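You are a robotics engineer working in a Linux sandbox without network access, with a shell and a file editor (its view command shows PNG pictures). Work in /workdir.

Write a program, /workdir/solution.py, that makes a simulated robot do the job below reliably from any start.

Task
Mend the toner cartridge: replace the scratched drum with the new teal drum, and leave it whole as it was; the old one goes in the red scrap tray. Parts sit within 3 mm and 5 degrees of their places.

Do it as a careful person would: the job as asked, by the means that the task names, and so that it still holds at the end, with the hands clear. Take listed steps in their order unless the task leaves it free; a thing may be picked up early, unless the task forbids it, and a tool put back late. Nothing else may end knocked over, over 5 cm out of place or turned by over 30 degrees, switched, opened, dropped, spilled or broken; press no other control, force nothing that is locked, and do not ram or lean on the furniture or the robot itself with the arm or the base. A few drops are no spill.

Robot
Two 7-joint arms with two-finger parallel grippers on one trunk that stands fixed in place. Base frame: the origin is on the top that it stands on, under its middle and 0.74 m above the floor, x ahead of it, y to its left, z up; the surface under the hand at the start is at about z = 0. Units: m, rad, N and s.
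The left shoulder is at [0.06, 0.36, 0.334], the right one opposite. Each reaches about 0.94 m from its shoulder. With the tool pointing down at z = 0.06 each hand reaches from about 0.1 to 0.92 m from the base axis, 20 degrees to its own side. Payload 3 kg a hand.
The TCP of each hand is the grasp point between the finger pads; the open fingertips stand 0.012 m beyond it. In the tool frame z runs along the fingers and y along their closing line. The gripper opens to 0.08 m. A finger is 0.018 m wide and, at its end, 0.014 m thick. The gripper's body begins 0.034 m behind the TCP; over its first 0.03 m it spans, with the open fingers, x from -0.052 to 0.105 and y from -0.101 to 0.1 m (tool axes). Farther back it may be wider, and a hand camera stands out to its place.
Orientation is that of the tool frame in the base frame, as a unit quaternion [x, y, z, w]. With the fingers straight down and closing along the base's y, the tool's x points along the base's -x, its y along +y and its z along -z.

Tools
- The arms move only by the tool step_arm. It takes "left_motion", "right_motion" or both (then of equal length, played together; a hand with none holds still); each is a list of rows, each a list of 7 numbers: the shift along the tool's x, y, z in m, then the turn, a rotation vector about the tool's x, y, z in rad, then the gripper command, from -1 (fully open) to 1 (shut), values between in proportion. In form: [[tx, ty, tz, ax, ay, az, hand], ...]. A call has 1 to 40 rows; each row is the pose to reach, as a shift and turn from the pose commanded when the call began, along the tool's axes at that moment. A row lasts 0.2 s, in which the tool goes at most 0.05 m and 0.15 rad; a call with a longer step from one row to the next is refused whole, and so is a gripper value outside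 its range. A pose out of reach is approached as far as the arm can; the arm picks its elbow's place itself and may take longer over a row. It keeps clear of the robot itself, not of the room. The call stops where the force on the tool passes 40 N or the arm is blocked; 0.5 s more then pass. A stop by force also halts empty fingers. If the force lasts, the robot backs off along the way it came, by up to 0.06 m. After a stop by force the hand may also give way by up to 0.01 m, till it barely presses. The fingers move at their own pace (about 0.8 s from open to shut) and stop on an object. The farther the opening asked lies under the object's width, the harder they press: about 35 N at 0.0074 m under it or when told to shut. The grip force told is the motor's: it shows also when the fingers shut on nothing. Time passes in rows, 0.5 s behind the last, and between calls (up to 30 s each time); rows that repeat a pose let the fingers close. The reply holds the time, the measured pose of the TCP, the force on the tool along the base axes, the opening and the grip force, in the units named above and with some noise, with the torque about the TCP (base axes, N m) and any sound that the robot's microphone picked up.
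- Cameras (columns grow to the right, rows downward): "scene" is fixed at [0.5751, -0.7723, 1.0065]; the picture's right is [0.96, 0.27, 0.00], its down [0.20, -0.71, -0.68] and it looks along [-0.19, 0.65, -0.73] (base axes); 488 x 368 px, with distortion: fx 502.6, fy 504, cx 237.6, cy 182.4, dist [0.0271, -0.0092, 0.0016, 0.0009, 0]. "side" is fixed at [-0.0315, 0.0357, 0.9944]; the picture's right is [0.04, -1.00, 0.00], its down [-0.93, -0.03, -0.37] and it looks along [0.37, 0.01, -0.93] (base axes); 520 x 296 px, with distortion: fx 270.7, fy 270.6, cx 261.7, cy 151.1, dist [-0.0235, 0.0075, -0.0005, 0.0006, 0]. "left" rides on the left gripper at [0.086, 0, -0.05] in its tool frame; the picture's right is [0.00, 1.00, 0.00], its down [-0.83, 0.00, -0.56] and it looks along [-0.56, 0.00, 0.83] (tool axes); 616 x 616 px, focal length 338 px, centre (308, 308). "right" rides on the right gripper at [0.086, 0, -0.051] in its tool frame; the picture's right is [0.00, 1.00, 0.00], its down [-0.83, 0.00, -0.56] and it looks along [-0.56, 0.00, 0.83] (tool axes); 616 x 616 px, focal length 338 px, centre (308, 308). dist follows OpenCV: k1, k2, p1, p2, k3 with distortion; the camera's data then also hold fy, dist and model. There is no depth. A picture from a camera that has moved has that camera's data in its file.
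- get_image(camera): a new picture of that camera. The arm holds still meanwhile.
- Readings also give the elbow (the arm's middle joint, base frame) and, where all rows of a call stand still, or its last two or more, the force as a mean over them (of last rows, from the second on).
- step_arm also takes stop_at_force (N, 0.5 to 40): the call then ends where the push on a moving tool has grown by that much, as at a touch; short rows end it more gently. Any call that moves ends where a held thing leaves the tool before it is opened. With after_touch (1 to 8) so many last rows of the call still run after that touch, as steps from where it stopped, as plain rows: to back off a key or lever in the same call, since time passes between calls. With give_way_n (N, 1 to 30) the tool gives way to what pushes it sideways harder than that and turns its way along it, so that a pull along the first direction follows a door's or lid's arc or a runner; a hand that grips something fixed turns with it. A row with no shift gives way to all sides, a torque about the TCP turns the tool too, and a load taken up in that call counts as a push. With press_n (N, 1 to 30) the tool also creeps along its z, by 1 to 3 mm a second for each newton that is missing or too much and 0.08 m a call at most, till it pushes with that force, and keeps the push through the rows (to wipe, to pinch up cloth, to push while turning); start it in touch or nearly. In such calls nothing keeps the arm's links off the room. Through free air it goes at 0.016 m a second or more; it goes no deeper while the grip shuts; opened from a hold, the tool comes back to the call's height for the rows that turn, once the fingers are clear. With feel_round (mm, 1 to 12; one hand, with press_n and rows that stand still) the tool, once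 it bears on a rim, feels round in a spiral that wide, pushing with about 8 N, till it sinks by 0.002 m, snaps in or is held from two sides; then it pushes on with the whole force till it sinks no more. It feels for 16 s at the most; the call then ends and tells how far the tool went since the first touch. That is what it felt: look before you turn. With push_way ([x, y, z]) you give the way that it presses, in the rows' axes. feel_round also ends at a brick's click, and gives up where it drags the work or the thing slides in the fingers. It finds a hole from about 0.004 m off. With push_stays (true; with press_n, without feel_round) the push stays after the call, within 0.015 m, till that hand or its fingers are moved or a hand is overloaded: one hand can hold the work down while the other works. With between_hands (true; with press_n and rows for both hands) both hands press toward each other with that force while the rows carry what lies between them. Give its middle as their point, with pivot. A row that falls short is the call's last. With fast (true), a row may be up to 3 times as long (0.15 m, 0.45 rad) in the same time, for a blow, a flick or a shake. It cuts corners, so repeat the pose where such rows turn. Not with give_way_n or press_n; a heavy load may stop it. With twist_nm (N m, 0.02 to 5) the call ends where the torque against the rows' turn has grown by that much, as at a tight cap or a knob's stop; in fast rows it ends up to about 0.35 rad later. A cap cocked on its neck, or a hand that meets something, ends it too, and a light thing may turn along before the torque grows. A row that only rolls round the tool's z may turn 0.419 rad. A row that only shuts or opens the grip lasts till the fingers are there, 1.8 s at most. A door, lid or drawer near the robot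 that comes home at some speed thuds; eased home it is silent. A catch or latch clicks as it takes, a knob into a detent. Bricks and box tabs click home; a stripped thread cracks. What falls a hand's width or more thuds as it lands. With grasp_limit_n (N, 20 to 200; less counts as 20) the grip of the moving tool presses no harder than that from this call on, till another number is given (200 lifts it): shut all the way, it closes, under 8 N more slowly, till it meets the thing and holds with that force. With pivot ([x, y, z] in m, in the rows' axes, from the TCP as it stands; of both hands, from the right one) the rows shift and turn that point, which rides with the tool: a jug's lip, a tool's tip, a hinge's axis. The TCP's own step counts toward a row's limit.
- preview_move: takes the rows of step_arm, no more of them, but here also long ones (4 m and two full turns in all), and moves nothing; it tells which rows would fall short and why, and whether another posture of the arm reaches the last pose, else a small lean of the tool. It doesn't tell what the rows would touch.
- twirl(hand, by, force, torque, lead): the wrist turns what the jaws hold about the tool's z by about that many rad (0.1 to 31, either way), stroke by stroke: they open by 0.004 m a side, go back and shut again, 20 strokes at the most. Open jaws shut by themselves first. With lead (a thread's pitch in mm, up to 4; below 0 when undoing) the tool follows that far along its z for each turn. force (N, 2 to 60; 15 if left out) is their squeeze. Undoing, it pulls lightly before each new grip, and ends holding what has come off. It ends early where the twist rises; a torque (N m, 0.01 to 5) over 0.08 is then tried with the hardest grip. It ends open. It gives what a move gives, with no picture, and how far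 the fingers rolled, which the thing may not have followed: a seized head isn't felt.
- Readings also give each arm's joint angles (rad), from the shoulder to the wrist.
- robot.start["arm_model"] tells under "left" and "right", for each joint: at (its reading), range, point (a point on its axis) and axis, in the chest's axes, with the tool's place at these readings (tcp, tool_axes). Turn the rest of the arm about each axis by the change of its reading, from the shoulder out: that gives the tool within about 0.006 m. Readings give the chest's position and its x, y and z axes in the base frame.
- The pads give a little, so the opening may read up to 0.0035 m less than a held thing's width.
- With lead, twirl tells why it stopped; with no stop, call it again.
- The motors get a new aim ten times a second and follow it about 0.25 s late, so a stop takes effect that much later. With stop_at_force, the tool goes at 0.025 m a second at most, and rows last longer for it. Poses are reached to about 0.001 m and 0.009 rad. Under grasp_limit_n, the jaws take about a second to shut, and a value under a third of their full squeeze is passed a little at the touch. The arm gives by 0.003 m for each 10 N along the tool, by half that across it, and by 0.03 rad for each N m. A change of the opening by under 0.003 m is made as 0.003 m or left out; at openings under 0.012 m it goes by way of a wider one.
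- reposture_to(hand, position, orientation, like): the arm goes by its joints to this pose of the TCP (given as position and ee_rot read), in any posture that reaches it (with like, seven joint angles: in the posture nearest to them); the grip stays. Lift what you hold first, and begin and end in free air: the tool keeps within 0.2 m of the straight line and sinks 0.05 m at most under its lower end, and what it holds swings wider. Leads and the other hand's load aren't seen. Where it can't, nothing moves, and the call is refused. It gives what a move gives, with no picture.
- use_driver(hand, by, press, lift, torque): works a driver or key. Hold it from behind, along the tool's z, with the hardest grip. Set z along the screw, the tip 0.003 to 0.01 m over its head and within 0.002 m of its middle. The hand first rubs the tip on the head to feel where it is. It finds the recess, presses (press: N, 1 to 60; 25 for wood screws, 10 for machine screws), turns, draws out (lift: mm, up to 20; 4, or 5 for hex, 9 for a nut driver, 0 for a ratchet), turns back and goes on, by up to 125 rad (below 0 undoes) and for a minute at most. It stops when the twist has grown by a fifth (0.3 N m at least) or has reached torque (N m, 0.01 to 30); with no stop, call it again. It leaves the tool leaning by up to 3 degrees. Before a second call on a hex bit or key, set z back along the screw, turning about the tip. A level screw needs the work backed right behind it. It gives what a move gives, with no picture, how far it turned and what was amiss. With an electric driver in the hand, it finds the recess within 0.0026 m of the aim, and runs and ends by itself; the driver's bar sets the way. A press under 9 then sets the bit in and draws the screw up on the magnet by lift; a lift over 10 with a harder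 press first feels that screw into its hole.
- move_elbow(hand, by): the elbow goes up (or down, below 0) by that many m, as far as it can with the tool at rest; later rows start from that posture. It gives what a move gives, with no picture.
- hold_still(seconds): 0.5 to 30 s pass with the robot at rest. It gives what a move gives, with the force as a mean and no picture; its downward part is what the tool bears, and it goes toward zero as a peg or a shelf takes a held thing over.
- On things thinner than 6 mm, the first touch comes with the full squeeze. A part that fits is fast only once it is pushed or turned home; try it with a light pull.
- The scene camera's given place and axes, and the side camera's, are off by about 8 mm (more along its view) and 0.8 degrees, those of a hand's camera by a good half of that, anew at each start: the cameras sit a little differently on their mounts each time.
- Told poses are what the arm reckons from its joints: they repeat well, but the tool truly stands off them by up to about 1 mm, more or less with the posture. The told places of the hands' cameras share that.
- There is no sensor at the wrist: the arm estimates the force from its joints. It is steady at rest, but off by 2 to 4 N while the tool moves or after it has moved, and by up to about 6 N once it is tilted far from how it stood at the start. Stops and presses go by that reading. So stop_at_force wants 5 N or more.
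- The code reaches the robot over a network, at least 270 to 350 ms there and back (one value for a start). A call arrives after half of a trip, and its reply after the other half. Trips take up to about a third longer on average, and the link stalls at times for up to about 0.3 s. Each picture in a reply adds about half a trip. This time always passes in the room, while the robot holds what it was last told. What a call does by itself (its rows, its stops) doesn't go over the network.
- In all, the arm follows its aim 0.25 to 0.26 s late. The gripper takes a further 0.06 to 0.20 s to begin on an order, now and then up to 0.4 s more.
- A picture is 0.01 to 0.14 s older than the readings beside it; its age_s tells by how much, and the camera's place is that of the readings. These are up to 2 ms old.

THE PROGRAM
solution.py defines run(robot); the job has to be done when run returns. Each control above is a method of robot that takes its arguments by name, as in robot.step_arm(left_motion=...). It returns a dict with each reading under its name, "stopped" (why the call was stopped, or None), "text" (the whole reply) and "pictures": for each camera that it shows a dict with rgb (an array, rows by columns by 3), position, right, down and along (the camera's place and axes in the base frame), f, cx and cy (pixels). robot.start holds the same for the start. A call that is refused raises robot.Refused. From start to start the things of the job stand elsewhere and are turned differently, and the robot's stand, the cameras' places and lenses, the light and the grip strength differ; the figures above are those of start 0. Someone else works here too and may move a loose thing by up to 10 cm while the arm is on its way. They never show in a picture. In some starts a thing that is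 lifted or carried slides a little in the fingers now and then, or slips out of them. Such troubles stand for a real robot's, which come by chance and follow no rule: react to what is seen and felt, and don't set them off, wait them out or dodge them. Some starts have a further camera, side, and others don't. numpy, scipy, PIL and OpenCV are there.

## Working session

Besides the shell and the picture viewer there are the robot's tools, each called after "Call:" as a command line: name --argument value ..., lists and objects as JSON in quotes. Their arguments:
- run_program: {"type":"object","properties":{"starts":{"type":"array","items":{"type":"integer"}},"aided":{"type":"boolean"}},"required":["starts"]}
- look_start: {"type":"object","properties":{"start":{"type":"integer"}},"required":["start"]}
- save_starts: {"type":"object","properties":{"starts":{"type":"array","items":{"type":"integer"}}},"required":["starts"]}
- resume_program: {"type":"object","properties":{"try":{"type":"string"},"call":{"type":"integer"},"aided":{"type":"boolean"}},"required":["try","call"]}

Start 0 reads:
time: 0.0
left_position: [0.5624, 0.3215, 0.2508]
left_ee_rot: [0.0, 1.0, 0.0, 0.0]
left_force: [0.0, 0.0, 0.0]
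left_torque: [0.0, 0.0, 0.0]
left_opening: 0.08
left_grasp_force: 0.0
left_joint angles: [0.058, -0.024, 0.019, 2.325, 0.0, 0.843, 0.077]
left_elbow: [0.1342, 0.3541, 0.6518]
right_position: [0.652, -0.1309, 0.3064]
right_ee_rot: [0.0, 1.0, 0.0, 0.001]
right_force: [0.0, 0.0, 0.0]
right_torque: [0.0, 0.0, 0.0]
right_opening: 0.08
right_grasp_force: 0.0
right_joint angles: [0.304, 0.283, 0.072, 1.761, -0.023, 1.098, 0.384]
right_elbow: [0.2179, -0.3039, 0.615]
chest position: [0.0001, -0.0, 0.334]
chest axes: [[1.0, 0.0004, 0.0], [-0.0004, 1.0, 0.0], [0.0, 0.0, 1.0]]
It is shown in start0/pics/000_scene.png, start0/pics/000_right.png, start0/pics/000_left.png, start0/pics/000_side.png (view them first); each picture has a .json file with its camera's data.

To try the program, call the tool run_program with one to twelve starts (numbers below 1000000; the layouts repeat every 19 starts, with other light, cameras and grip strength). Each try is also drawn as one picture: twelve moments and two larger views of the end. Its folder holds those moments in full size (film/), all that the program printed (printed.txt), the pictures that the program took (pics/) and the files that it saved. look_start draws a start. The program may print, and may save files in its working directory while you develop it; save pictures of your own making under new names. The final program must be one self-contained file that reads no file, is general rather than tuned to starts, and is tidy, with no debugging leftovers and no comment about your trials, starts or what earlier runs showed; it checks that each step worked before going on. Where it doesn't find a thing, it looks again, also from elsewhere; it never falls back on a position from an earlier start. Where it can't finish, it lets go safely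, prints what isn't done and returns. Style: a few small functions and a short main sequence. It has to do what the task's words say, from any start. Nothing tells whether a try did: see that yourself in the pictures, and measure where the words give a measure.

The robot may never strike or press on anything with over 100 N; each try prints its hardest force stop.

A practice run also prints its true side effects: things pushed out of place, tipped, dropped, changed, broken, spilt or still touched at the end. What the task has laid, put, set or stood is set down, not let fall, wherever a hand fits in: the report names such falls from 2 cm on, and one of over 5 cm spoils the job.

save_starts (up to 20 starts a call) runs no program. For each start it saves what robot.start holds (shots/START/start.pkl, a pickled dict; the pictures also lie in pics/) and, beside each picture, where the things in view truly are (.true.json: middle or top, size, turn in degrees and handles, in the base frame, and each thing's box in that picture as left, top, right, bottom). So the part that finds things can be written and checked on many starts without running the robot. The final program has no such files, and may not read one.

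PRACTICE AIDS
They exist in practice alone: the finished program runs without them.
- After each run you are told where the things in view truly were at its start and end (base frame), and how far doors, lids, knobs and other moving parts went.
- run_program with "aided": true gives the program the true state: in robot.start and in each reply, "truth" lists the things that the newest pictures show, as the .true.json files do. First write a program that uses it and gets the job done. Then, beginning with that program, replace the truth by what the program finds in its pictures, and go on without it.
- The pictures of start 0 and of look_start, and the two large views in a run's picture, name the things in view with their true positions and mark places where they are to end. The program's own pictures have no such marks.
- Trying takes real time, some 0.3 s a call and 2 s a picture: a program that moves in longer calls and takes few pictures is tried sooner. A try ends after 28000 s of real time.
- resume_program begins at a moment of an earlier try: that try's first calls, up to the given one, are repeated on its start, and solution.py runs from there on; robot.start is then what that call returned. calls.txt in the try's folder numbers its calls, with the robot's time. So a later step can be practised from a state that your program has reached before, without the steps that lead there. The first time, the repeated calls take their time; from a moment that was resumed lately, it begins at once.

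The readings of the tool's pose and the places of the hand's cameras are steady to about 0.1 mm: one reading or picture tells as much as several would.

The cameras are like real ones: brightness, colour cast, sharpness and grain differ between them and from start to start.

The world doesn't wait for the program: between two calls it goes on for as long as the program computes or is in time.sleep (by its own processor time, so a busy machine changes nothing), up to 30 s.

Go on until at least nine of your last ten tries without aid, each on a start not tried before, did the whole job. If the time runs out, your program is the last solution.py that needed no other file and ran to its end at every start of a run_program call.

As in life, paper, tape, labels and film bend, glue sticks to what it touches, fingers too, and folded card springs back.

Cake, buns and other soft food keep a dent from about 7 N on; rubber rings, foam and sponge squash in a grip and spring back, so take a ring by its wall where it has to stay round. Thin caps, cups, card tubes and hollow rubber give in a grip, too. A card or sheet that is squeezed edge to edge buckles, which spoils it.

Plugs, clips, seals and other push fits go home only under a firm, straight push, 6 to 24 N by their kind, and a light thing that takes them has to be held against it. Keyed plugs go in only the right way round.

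```bash
cd /workdir; ls -laR . | head -60; cat start0/pics/*.json | head -150
```

```text
.:
total 16
drwxr-xr-x  4 agent agent 4096 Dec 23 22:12 .
drwxr-xr-x 22 root  root  4096 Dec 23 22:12 ..
drwxr-xr-x  2 agent agent 4096 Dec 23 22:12 pics
drwxr-xr-x  3 agent agent 4096 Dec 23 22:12 start0

./pics:
total 8
drwxr-xr-x 2 agent agent 4096 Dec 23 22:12 .
drwxr-xr-x 4 agent agent 4096 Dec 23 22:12 ..

./start0:
total 12
drwxr-xr-x 3 agent agent 4096 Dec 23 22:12 .
drwxr-xr-x 4 agent agent 4096 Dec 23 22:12 ..
drwxr-xr-x 2 agent agent 4096 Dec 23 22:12 pics

./start0/pics:
total 1404
drwxr-xr-x 2 agent agent   4096 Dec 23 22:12 .
drwxr-xr-x 3 agent agent   4096 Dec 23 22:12 ..
-rw-r--r-- 1 agent agent    195 Jan  1  1970 000_left.json
-rw-r--r-- 1 agent agent 453205 Jan  1  1970 000_left.png
-rw-r--r-- 1 agent agent    195 Jan  1  1970 000_right.json
-rw-r--r-- 1 agent agent 421854 Jan  1  1970 000_right.png
-rw-r--r-- 1 agent agent    275 Jan  1  1970 000_scene.json
-rw-r--r-- 1 agent agent 303792 Jan  1  1970 000_scene.png
-rw-r--r-- 1 agent agent    278 Jan  1  1970 000_side.json
-rw-r--r-- 1 agent agent 228054 Jan  1  1970 000_side.png
{"position": [0.4763, 0.3224, 0.3021], "right": [-0.0011, 1.0, 0.0008], "down": [0.8271, 0.0005, 0.5622], "along": [0.5622, 0.0012, -0.8271], "f": 337.6, "cx": 308.0, "cy": 308.0, "age_s": 0.018}{"position": [0.5662, -0.1306, 0.3562], "right": [-0.0001, 1.0, 0.0005], "down": [0.8265, -0.0002, 0.563], "along": [0.563, 0.0005, -0.8265], "f": 337.6, "cx": 308.0, "cy": 308.0, "age_s": 0.043}{"position": [0.5751, -0.7723, 1.0065], "right": [0.962, 0.2731, 0.0], "down": [0.2006, -0.7065, -0.6787], "along": [-0.1853, 0.6529, -0.7344], "f": 502.6, "cx": 237.6, "cy": 182.4, "fy": 504.0, "dist": [0.0271, -0.0092, 0.0016, 0.0009, 0], "model": "radial",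 "age_s": 0.051}{"position": [-0.0315, 0.0357, 0.9944], "right": [0.0369, -0.9993, 0.0], "down": [-0.9301, -0.0344, -0.3658], "along": [0.3656, 0.0135, -0.9307], "f": 270.7, "cx": 261.7, "cy": 151.1, "fy": 270.6, "dist": [-0.0235, 0.0075, -0.0005, 0.0006, 0], "model": "radial", "age_s": 0.103}
```

View /workdir/start0/pics/000_scene.png

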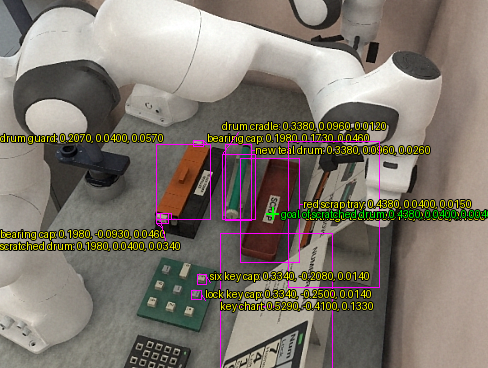

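View /workdir/start0/pics/000_right.png

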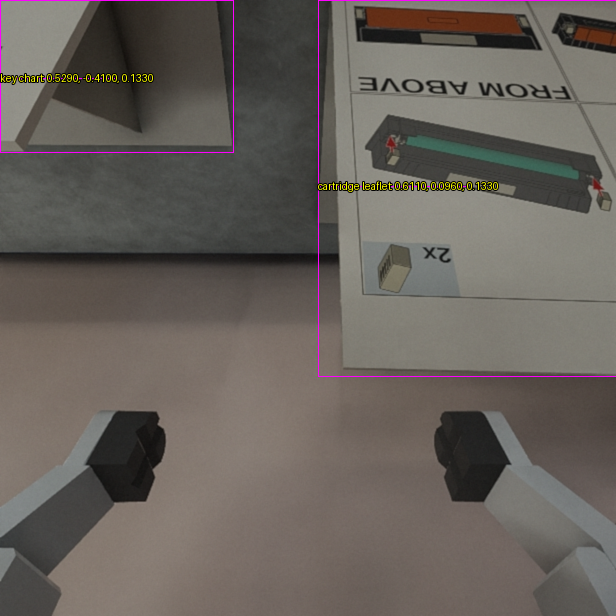

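View /workdir/start0/pics/000_left.png

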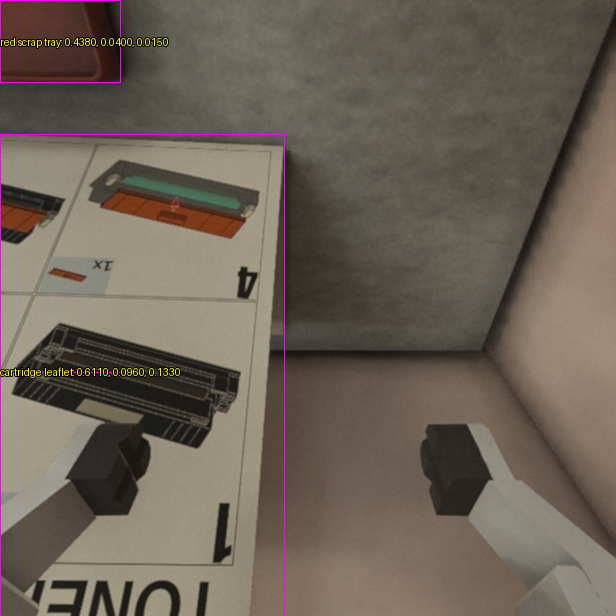

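View /workdir/start0/pics/000_side.png

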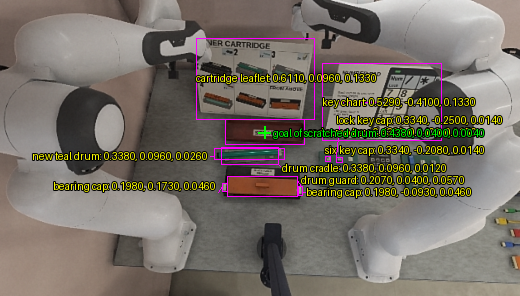

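Call:
save_starts --starts '[0,1,2,3,4,5,6,7,8,9,10,11,12,13,14,15,16,17,18]'

```text
shots/0: start.pkl, pics/000_scene.true.json, pics/000_right.true.json, pics/000_left.true.json, pics/000_side.true.json
shots/1: start.pkl, pics/000_scene.true.json, pics/000_right.true.json, pics/000_left.true.json, pics/000_side.true.json
shots/2: start.pkl, pics/000_scene.true.json, pics/000_right.true.json, pics/000_left.true.json, pics/000_side.true.json
shots/3: start.pkl, pics/000_scene.true.json, pics/000_right.true.json, pics/000_left.true.json, pics/000_side.true.json
shots/4: start.pkl, pics/000_scene.true.json, pics/000_right.true.json, pics/000_left.true.json, pics/000_side.true.json
shots/5: start.pkl, pics/000_scene.true.json, pics/000_right.true.json, pics/000_left.true.json, pics/000_side.true.json
shots/6: start.pkl, pics/000_scene.true.json, pics/000_right.true.json, pics/000_left.true.json, pics/000_side.true.json
shots/7: start.pkl, pics/000_scene.true.json, pics/000_right.true.json, pics/000_left.true.json, pics/000_side.true.json
shots/8: start.pkl, pics/000_scene.true.json, pics/000_right.true.json, pics/000_left.true.json, pics/000_side.true.json
shots/9: start.pkl, pics/000_scene.true.json, pics/000_right.true.json, pics/000_left.true.json, pics/000_side.true.json
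shots/10: start.pkl, pics/000_scene.true.json, pics/000_right.true.json, pics/000_left.true.json, pics/000_side.true.json
shots/11: start.pkl, pics/000_scene.true.json, pics/000_right.true.json, pics/000_left.true.json, pics/000_side.true.json
shots/12: start.pkl, pics/000_scene.true.json, pics/000_right.true.json, pics/000_left.true.json, pics/000_side.true.json
shots/13: start.pkl, pics/000_scene.true.json, pics/000_right.true.json, pics/000_left.true.json, pics/000_side.true.json
shots/14: start.pkl, pics/000_scene.true.json, pics/000_right.true.json, pics/000_left.true.json, pics/000_side.true.json
shots/15: start.pkl, pics/000_scene.true.json, pics/000_right.true.json, pics/000_left.true.json, pics/000_side.true.json
shots/16: start.pkl, pics/000_scene.true.json, pics/000_right.true.json, pics/000_left.true.json, pics/000_side.true.json
shots/17: start.pkl, pics/000_scene.true.json, pics/000_right.true.json, pics/000_left.true.json, pics/000_side.true.json
shots/18: start.pkl, pics/000_scene.true.json, pics/000_right.true.json, pics/000_left.true.json, pics/000_side.true.json
```

```bash
cd /workdir; ls -R shots | head -40; nproc; free -g; python3 -c "import cv2,scipy,numpy,PIL;print(cv2.__version__,scipy.__version__,numpy.__version__,PIL.__version__)"; pip list 2>/dev/null
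```

```text
shots:
0
1
10
11
12
13
14
15
16
17
18
2
3
4
5
6
7
8
9

shots/0:
pics
start.pkl

shots/0/pics:
000_left.json
000_left.png
000_left.true.json
000_right.json
000_right.png
000_right.true.json
000_scene.json
000_scene.png
000_scene.true.json
000_side.json
000_side.png
000_side.true.json

shots/1:
2
               total        used        free      shared  buff/cache   available
Mem:               3           0           3           0           0           3
Swap:              0           0           0
4.12.0 1.16.1 2.3.5 12.3.0
```

```bash
cd /workdir; for c in scene side left right; do echo == $c; cat shots/0/pics/000_$c.true.json; echo; done; python3 -c "
import pickle
s=pickle.load(open('shots/0/start.pkl','rb'))
for k,v in s.items():
    if k=='pictures':
        for c,p in v.items(): print(c,{a:(b if a!='rgb' else b.shape) for a,b in p.items()})
    else: print(k,':',v)
"
```

```text
== scene
{"time_s": 0.0, "things": [{"name": "new teal drum", "centre": [0.338, 0.096, 0.026], "size": [0.268, 0.029, 0.029], "yaw": -84.0, "tilt": 0, "foot_top_z": [0.012, 0.041], "box": [225, 144, 251, 220]}, {"name": "bearing cap", "centre": [0.198, 0.173, 0.046], "size": [0.011, 0.026, 0.018], "yaw": -90.0, "tilt": 0, "foot_top_z": [0.037, 0.055], "box": [193, 140, 203, 146]}, {"name": "bearing cap", "centre": [0.198, -0.093, 0.046], "size": [0.011, 0.026, 0.018], "yaw": -90.0, "tilt": 0, "foot_top_z": [0.037, 0.055], "box": [156, 213, 168, 223]}, {"name": "drum guard", "centre": [0.207, 0.04, 0.057], "size": [0.244, 0.058, 0.029], "yaw": -90.0, "tilt": 0, "foot_top_z": [0.042, 0.071], "box": [156, 144, 210, 219]}, {"name": "scratched drum", "centre": [0.198, 0.04, 0.034], "size": [0.268, 0.029, 0.029], "yaw": -90.0, "tilt": 0, "foot_top_z": [0.019, 0.048], "box": [160, 213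, 171, 219]}, {"name": "tray", "top": [0.438, 0.04, 0.004], "size": [0.304, 0.078], "yaw": -90.0}, {"name": "cartridge leaflet", "centre": [0.611, 0.096, 0.133], "size": [0.42, 0.193, 0.265], "yaw": -92.0, "tilt": 0, "foot_top_z": [0.0, 0.265], "box": [288, 141, 379, 287]}, {"name": "key chart", "centre": [0.529, -0.41, 0.133], "size": [0.42, 0.193, 0.265], "yaw": -90.0, "tilt": 0, "foot_top_z": [0.0, 0.265], "box": [220, 233, 332, 374]}, {"name": "red scrap tray", "centre": [0.438, 0.04, 0.015], "size": [0.31, 0.084, 0.03], "yaw": -90.0, "tilt": 0, "foot_top_z": [0.0, 0.03], "box": [240, 158, 299, 262]}, {"name": "drum cradle", "centre": [0.338, 0.096, 0.012], "size": [0.22, 0.052, 0.024], "yaw": -84.0, "tilt": 0, "foot_top_z": [0.0, 0.024], "box": [222, 154, 255, 219]}, {"name": "six key cap", "centre": [0.334, -0.208, 0.014], "size": [0.018, 0.018, 0.018], "yaw": -90.0, "tilt": 0, "foot_top_z": [0.005, 0.023], "box": [197, 274, 206, 284]}, {"name": "lock key cap", "centre": [0.334, -0.25, 0.014], "size": [0.018, 0.018, 0.018], "yaw": -90.0, "tilt": 0, "foot_top_z": [0.005, 0.023], "box": [191, 290, 201, 299]}]}
== side
{"time_s": 0.0, "things": [{"name": "new teal drum", "centre": [0.338, 0.096, 0.026], "size": [0.268, 0.029, 0.029], "yaw": -84.0, "tilt": 0, "foot_top_z": [0.012, 0.041], "box": [214, 148, 284, 159]}, {"name": "bearing cap", "centre": [0.198, 0.173, 0.046], "size": [0.011, 0.026, 0.018], "yaw": -90.0, "tilt": 0, "foot_top_z": [0.037, 0.055], "box": [222, 183, 227, 191]}, {"name": "bearing cap", "centre": [0.198, -0.093, 0.046], "size": [0.011, 0.026, 0.018], "yaw": -90.0, "tilt": 0, "foot_top_z": [0.037, 0.055], "box": [298, 186, 302, 195]}, {"name": "drum guard", "centre": [0.207, 0.04, 0.057], "size": [0.244, 0.058, 0.029], "yaw": -90.0, "tilt": 0, "foot_top_z":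 [0.042, 0.071], "box": [227, 176, 297, 196]}, {"name": "scratched drum", "centre": [0.198, 0.04, 0.034], "size": [0.268, 0.029, 0.029], "yaw": -90.0, "tilt": 0, "foot_top_z": [0.019, 0.048]}, {"name": "tray", "top": [0.438, 0.04, 0.004], "size": [0.304, 0.078], "yaw": -90.0}, {"name": "cartridge leaflet", "centre": [0.611, 0.096, 0.133], "size": [0.42, 0.193, 0.265], "yaw": -92.0, "tilt": 0, "foot_top_z": [0.0, 0.265], "box": [196, 38, 314, 119]}, {"name": "key chart", "centre": [0.529, -0.41, 0.133], "size": [0.42, 0.193, 0.265], "yaw": -90.0, "tilt": 0, "foot_top_z": [0.0, 0.265], "box": [322, 63, 441, 140]}, {"name": "red scrap tray", "centre": [0.438, 0.04, 0.015], "size": [0.31, 0.084, 0.03], "yaw": -90.0, "tilt": 0, "foot_top_z": [0.0, 0.03], "box": [225, 119, 304, 144]}, {"name": "drum cradle", "centre": [0.338, 0.096, 0.012], "size": [0.22, 0.052, 0.024], "yaw": -84.0, "tilt": 0, "foot_top_z": [0.0, 0.024], "box": [221, 147, 278, 164]}, {"name": "six key cap", "centre": [0.334, -0.208, 0.014], "size": [0.018, 0.018, 0.018], "yaw": -90.0, "tilt": 0, "foot_top_z": [0.005, 0.023], "box": [325, 156, 330, 161]}, {"name": "lock key cap", "centre": [0.334, -0.25, 0.014], "size": [0.018, 0.018, 0.018], "yaw": -90.0, "tilt": 0, "foot_top_z": [0.005, 0.023], "box": [336, 157, 342, 162]}]}
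== left
{"time_s": 0.0, "things": [{"name": "new teal drum", "centre": [0.338, 0.096, 0.026], "size": [0.268, 0.029, 0.029], "yaw": -84.0, "tilt": 0, "foot_top_z": [0.012, 0.041]}, {"name": "bearing cap", "centre": [0.198, 0.173, 0.046], "size": [0.011, 0.026, 0.018], "yaw": -90.0, "tilt": 0, "foot_top_z": [0.037, 0.055]}, {"name": "bearing cap", "centre": [0.198, -0.093, 0.046], "size": [0.011, 0.026, 0.018], "yaw": -90.0, "tilt": 0, "foot_top_z": [0.037, 0.055]}, {"name": "drum guard", "centre": [0.207, 0.04, 0.057], "size": [0.244, 0.058, 0.029], "yaw": -90.0, "tilt": 0, "foot_top_z": [0.042, 0.071]}, {"name": "scratched drum", "centre": [0.198, 0.04, 0.034], "size": [0.268, 0.029, 0.029], "yaw": -90.0, "tilt": 0, "foot_top_z": [0.019, 0.048]}, {"name": "tray", "top": [0.438, 0.04, 0.004], "size": [0.304, 0.078], "yaw": -90.0}, {"name": "cartridge leaflet", "centre": [0.611, 0.096, 0.133], "size": [0.42, 0.193, 0.265], "yaw": -92.0, "tilt": 0, "foot_top_z": [0.0, 0.265], "box": [0, 134, 284, 616]}, {"name": "key chart", "centre": [0.529, -0.41, 0.133], "size": [0.42, 0.193, 0.265], "yaw": -90.0, "tilt": 0, "foot_top_z": [0.0, 0.265]}, {"name": "red scrap tray", "centre": [0.438, 0.04, 0.015], "size": [0.31, 0.084, 0.03], "yaw": -90.0, "tilt": 0, "foot_top_z": [0.0, 0.03], "box": [0, 0, 120, 82]}, {"name": "drum cradle", "centre": [0.338, 0.096, 0.012], "size": [0.22, 0.052, 0.024], "yaw": -84.0, "tilt": 0, "foot_top_z": [0.0, 0.024]}, {"name": "six key cap", "centre": [0.334, -0.208, 0.014], "size": [0.018, 0.018, 0.018], "yaw": -90.0, "tilt": 0, "foot_top_z": [0.005, 0.023]}, {"name": "lock key cap", "centre": [0.334, -0.25, 0.014], "size": [0.018, 0.018, 0.018], "yaw": -90.0, "tilt": 0, "foot_top_z": [0.005, 0.023]}]}
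== right
{"time_s": 0.0, "things": [{"name": "new teal drum", "centre": [0.338, 0.096, 0.026], "size": [0.268, 0.029, 0.029], "yaw": -84.0, "tilt": 0, "foot_top_z": [0.012, 0.041]}, {"name": "bearing cap", "centre": [0.198, 0.173, 0.046], "size": [0.011, 0.026, 0.018], "yaw": -90.0, "tilt": 0, "foot_top_z": [0.037, 0.055]}, {"name": "bearing cap", "centre": [0.198, -0.093, 0.046], "size": [0.011, 0.026, 0.018], "yaw": -90.0, "tilt": 0, "foot_top_z": [0.037, 0.055]}, {"name": "drum guard", "centre": [0.207, 0.04, 0.057], "size": [0.244, 0.058, 0.029], "yaw": -90.0, "tilt": 0, "foot_top_z": [0.042, 0.071]}, {"name": "scratched drum", "centre": [0.198, 0.04, 0.034], "size": [0.268, 0.029, 0.029], "yaw": -90.0, "tilt": 0, "foot_top_z": [0.019, 0.048]}, {"name": "tray", "top": [0.438, 0.04, 0.004], "size": [0.304, 0.078], "yaw": -90.0}, {"name": "cartridge leaflet", "centre": [0.611, 0.096, 0.133], "size": [0.42, 0.193, 0.265], "yaw": -92.0, "tilt": 0, "foot_top_z": [0.0, 0.265], "box": [318, 0, 616, 376]}, {"name": "key chart", "centre": [0.529, -0.41, 0.133], "size": [0.42, 0.193, 0.265], "yaw": -90.0, "tilt": 0, "foot_top_z": [0.0, 0.265], "box": [0, 0, 233, 152]}, {"name": "red scrap tray", "centre": [0.438, 0.04, 0.015], "size": [0.31, 0.084, 0.03], "yaw": -90.0, "tilt": 0, "foot_top_z": [0.0, 0.03]}, {"name": "drum cradle", "centre": [0.338, 0.096, 0.012], "size": [0.22, 0.052, 0.024], "yaw": -84.0, "tilt": 0, "foot_top_z": [0.0, 0.024]}, {"name": "six key cap", "centre": [0.334, -0.208, 0.014], "size": [0.018, 0.018, 0.018], "yaw": -90.0, "tilt": 0, "foot_top_z": [0.005, 0.023]}, {"name": "lock key cap", "centre": [0.334, -0.25, 0.014], "size": [0.018, 0.018, 0.018], "yaw": -90.0, "tilt": 0, "foot_top_z": [0.005, 0.023]}]}
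stopped : None
text : time: 0.0
left_position: [0.5624, 0.3215, 0.2508]
left_ee_rot: [0.0, 1.0, 0.0, 0.0]
left_force: [0.0, 0.0, 0.0]
left_torque: [0.0, 0.0, 0.0]
left_opening: 0.08
left_grasp_force: 0.0
left_joint angles: [0.058, -0.024, 0.019, 2.325, 0.0, 0.843, 0.077]
left_elbow: [0.1342, 0.3541, 0.6518]
right_position: [0.652, -0.1309, 0.3064]
right_ee_rot: [0.0, 1.0, 0.0, 0.001]
right_force: [0.0, 0.0, 0.0]
right_torque: [0.0, 0.0, 0.0]
right_opening: 0.08
right_grasp_force: 0.0
right_joint angles: [0.304, 0.283, 0.072, 1.761, -0.023, 1.098, 0.384]
right_elbow: [0.2179, -0.3039, 0.615]
chest position: [0.0001, -0.0, 0.334]
chest axes: [[1.0, 0.0004, 0.0], [-0.0004, 1.0, 0.0], [0.0, 0.0, 1.0]]
time : 0.0
left_position : [0.5624, 0.3215, 0.2508]
left_ee_rot : [0.0, 1.0, 0.0, 0.0]
left_force : [0.0, 0.0, 0.0]
left_torque : [0.0, 0.0, 0.0]
left_opening : 0.08
left_grasp_force : 0.0
left_joint angles : [0.058, -0.024, 0.019, 2.325, 0.0, 0.843, 0.077]
left_elbow : [0.1342, 0.3541, 0.6518]
right_position : [0.652, -0.1309, 0.3064]
right_ee_rot : [0.0, 1.0, 0.0, 0.001]
right_force : [0.0, 0.0, 0.0]
right_torque : [0.0, 0.0, 0.0]
right_opening : 0.08
right_grasp_force : 0.0
right_joint angles : [0.304, 0.283, 0.072, 1.761, -0.023, 1.098, 0.384]
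right_elbow : [0.2179, -0.3039, 0.615]
chest position : [0.0001, -0.0, 0.334]
chest axes : [[1.0, 0.0004, 0.0], [-0.0004, 1.0, 0.0], [0.0, 0.0, 1.0]]
scene {'position': array([ 0.5751, -0.7723,  1.0065]), 'right': array([0.962 , 0.2731, 0.    ]), 'down': array([ 0.2006, -0.7065, -0.6787]), 'along': array([-0.1853,  0.6529, -0.7344]), 'f': 502.6, 'cx': 237.6, 'cy': 182.4, 'fy': 504.0, 'dist': array([ 0.0271, -0.0092,  0.0016,  0.0009,  0.    ]), 'model': 'radial', 'age_s': 0.051, 'rgb': (368, 488, 3)}
right {'position': array([ 0.5662, -0.1306,  0.3562]), 'right': array([-1.e-04,  1.e+00,  5.e-04]), 'down': array([ 8.265e-01, -2.000e-04,  5.630e-01]), 'along': array([ 5.630e-01,  5.000e-04, -8.265e-01]), 'f': 337.6, 'cx': 308.0, 'cy': 308.0, 'age_s': 0.043, 'rgb': (616, 616, 3)}
left {'position': array([0.4763, 0.3224, 0.3021]), 'right': array([-1.1e-03,  1.0e+00,  8.0e-04]), 'down': array([8.271e-01, 5.000e-04, 5.622e-01]), 'along': array([ 0.5622,  0.0012, -0.8271]), 'f': 337.6, 'cx': 308.0, 'cy': 308.0, 'age_s': 0.018, 'rgb': (616, 616, 3)}
side {'position': array([-0.0315,  0.0357,  0.9944]), 'right': array([ 0.0369, -0.9993,  0.    ]), 'down': array([-0.9301, -0.0344, -0.3658]), 'along': array([ 0.3656,  0.0135, -0.9307]), 'f': 270.7, 'cx': 261.7, 'cy': 151.1, 'fy': 270.6, 'dist': array([-0.0235,  0.0075, -0.0005,  0.0006,  0.    ]), 'model': 'radial', 'age_s': 0.103, 'rgb': (296, 520, 3)}
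arm_model : {'left': {'at': [0.0576, -0.02513, 0.01902, 2.32425, 0.0007, 0.84247, 0.07645], 'range': [[-2.86234, 2.86234], [-1.72788, 1.72788], [-2.86234, 2.86234], [0.10472, 3.03687], [-2.86234, 2.86234], [-0.57596, 3.12414], [-3.64774, 2.07694]], 'point': [[0.06, 0.36, 0.0], [0.06, 0.36, 0.0], [0.0521, 0.3605, 0.3159], [0.1343, 0.3541, 0.318], [0.4748, 0.3281, 0.1239], [0.4748, 0.3281, 0.1239], [0.5625, 0.3213, 0.0169]], 'axis': [[0.0, 0.0, -1.0], [0.0576, 0.9983, 0.0], [0.0251, -0.0014, -0.9997], [0.0767, 0.9971, 0.0005], [-0.7441, 0.0569, 0.6657], [0.0762, 0.9971, 0.0], [0.0001, 0.0, 1.0]], 'slides': [False, False, False, False, False, False, False], 'tcp': [0.5625, 0.3213, -0.0831], 'tool_axes': [[-1.0, -0.0002, 0.0001], [-0.0002, 1.0, 0.0], [-0.0001, 0.0, -1.0]]}, 'right': {'at': [0.30421, 0.28239, 0.07208, 1.76174, -0.02321, 1.09746, 0.38467], 'range': [[-2.86234, 2.86234], [-1.72788, 1.72788], [-2.86234, 2.86234], [0.10472, 3.03687], [-2.86234, 2.86234], [-0.57596, 3.12414], [-3.64774, 2.07694]], 'point': [[0.06, -0.36, 0.0], [0.06, -0.36, 0.0], [0.144, -0.3336, 0.3035], [0.2176, -0.3043, 0.2806], [0.5702, -0.1639, 0.1793], [0.5702, -0.1639, 0.1793], [0.6519, -0.131, 0.0723]], 'axis': [[0.0, 0.0, 1.0], [-0.2995, 0.9541, 0.0], [0.2658, 0.0834, 0.9604], [-0.3648, 0.9309, 0.0201], [0.8256, 0.3334, -0.4552], [-0.3747, 0.9271, -0.0007], [0.001, -0.0003, -1.0]], 'slides': [False, False, False, False, False, False, False], 'tcp': [0.652, -0.131, -0.0277], 'tool_axes': [[-1.0, 0.0006, -0.001], [0.0006, 1.0, -0.0003], [0.001, -0.0003, -1.0]]}}
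```

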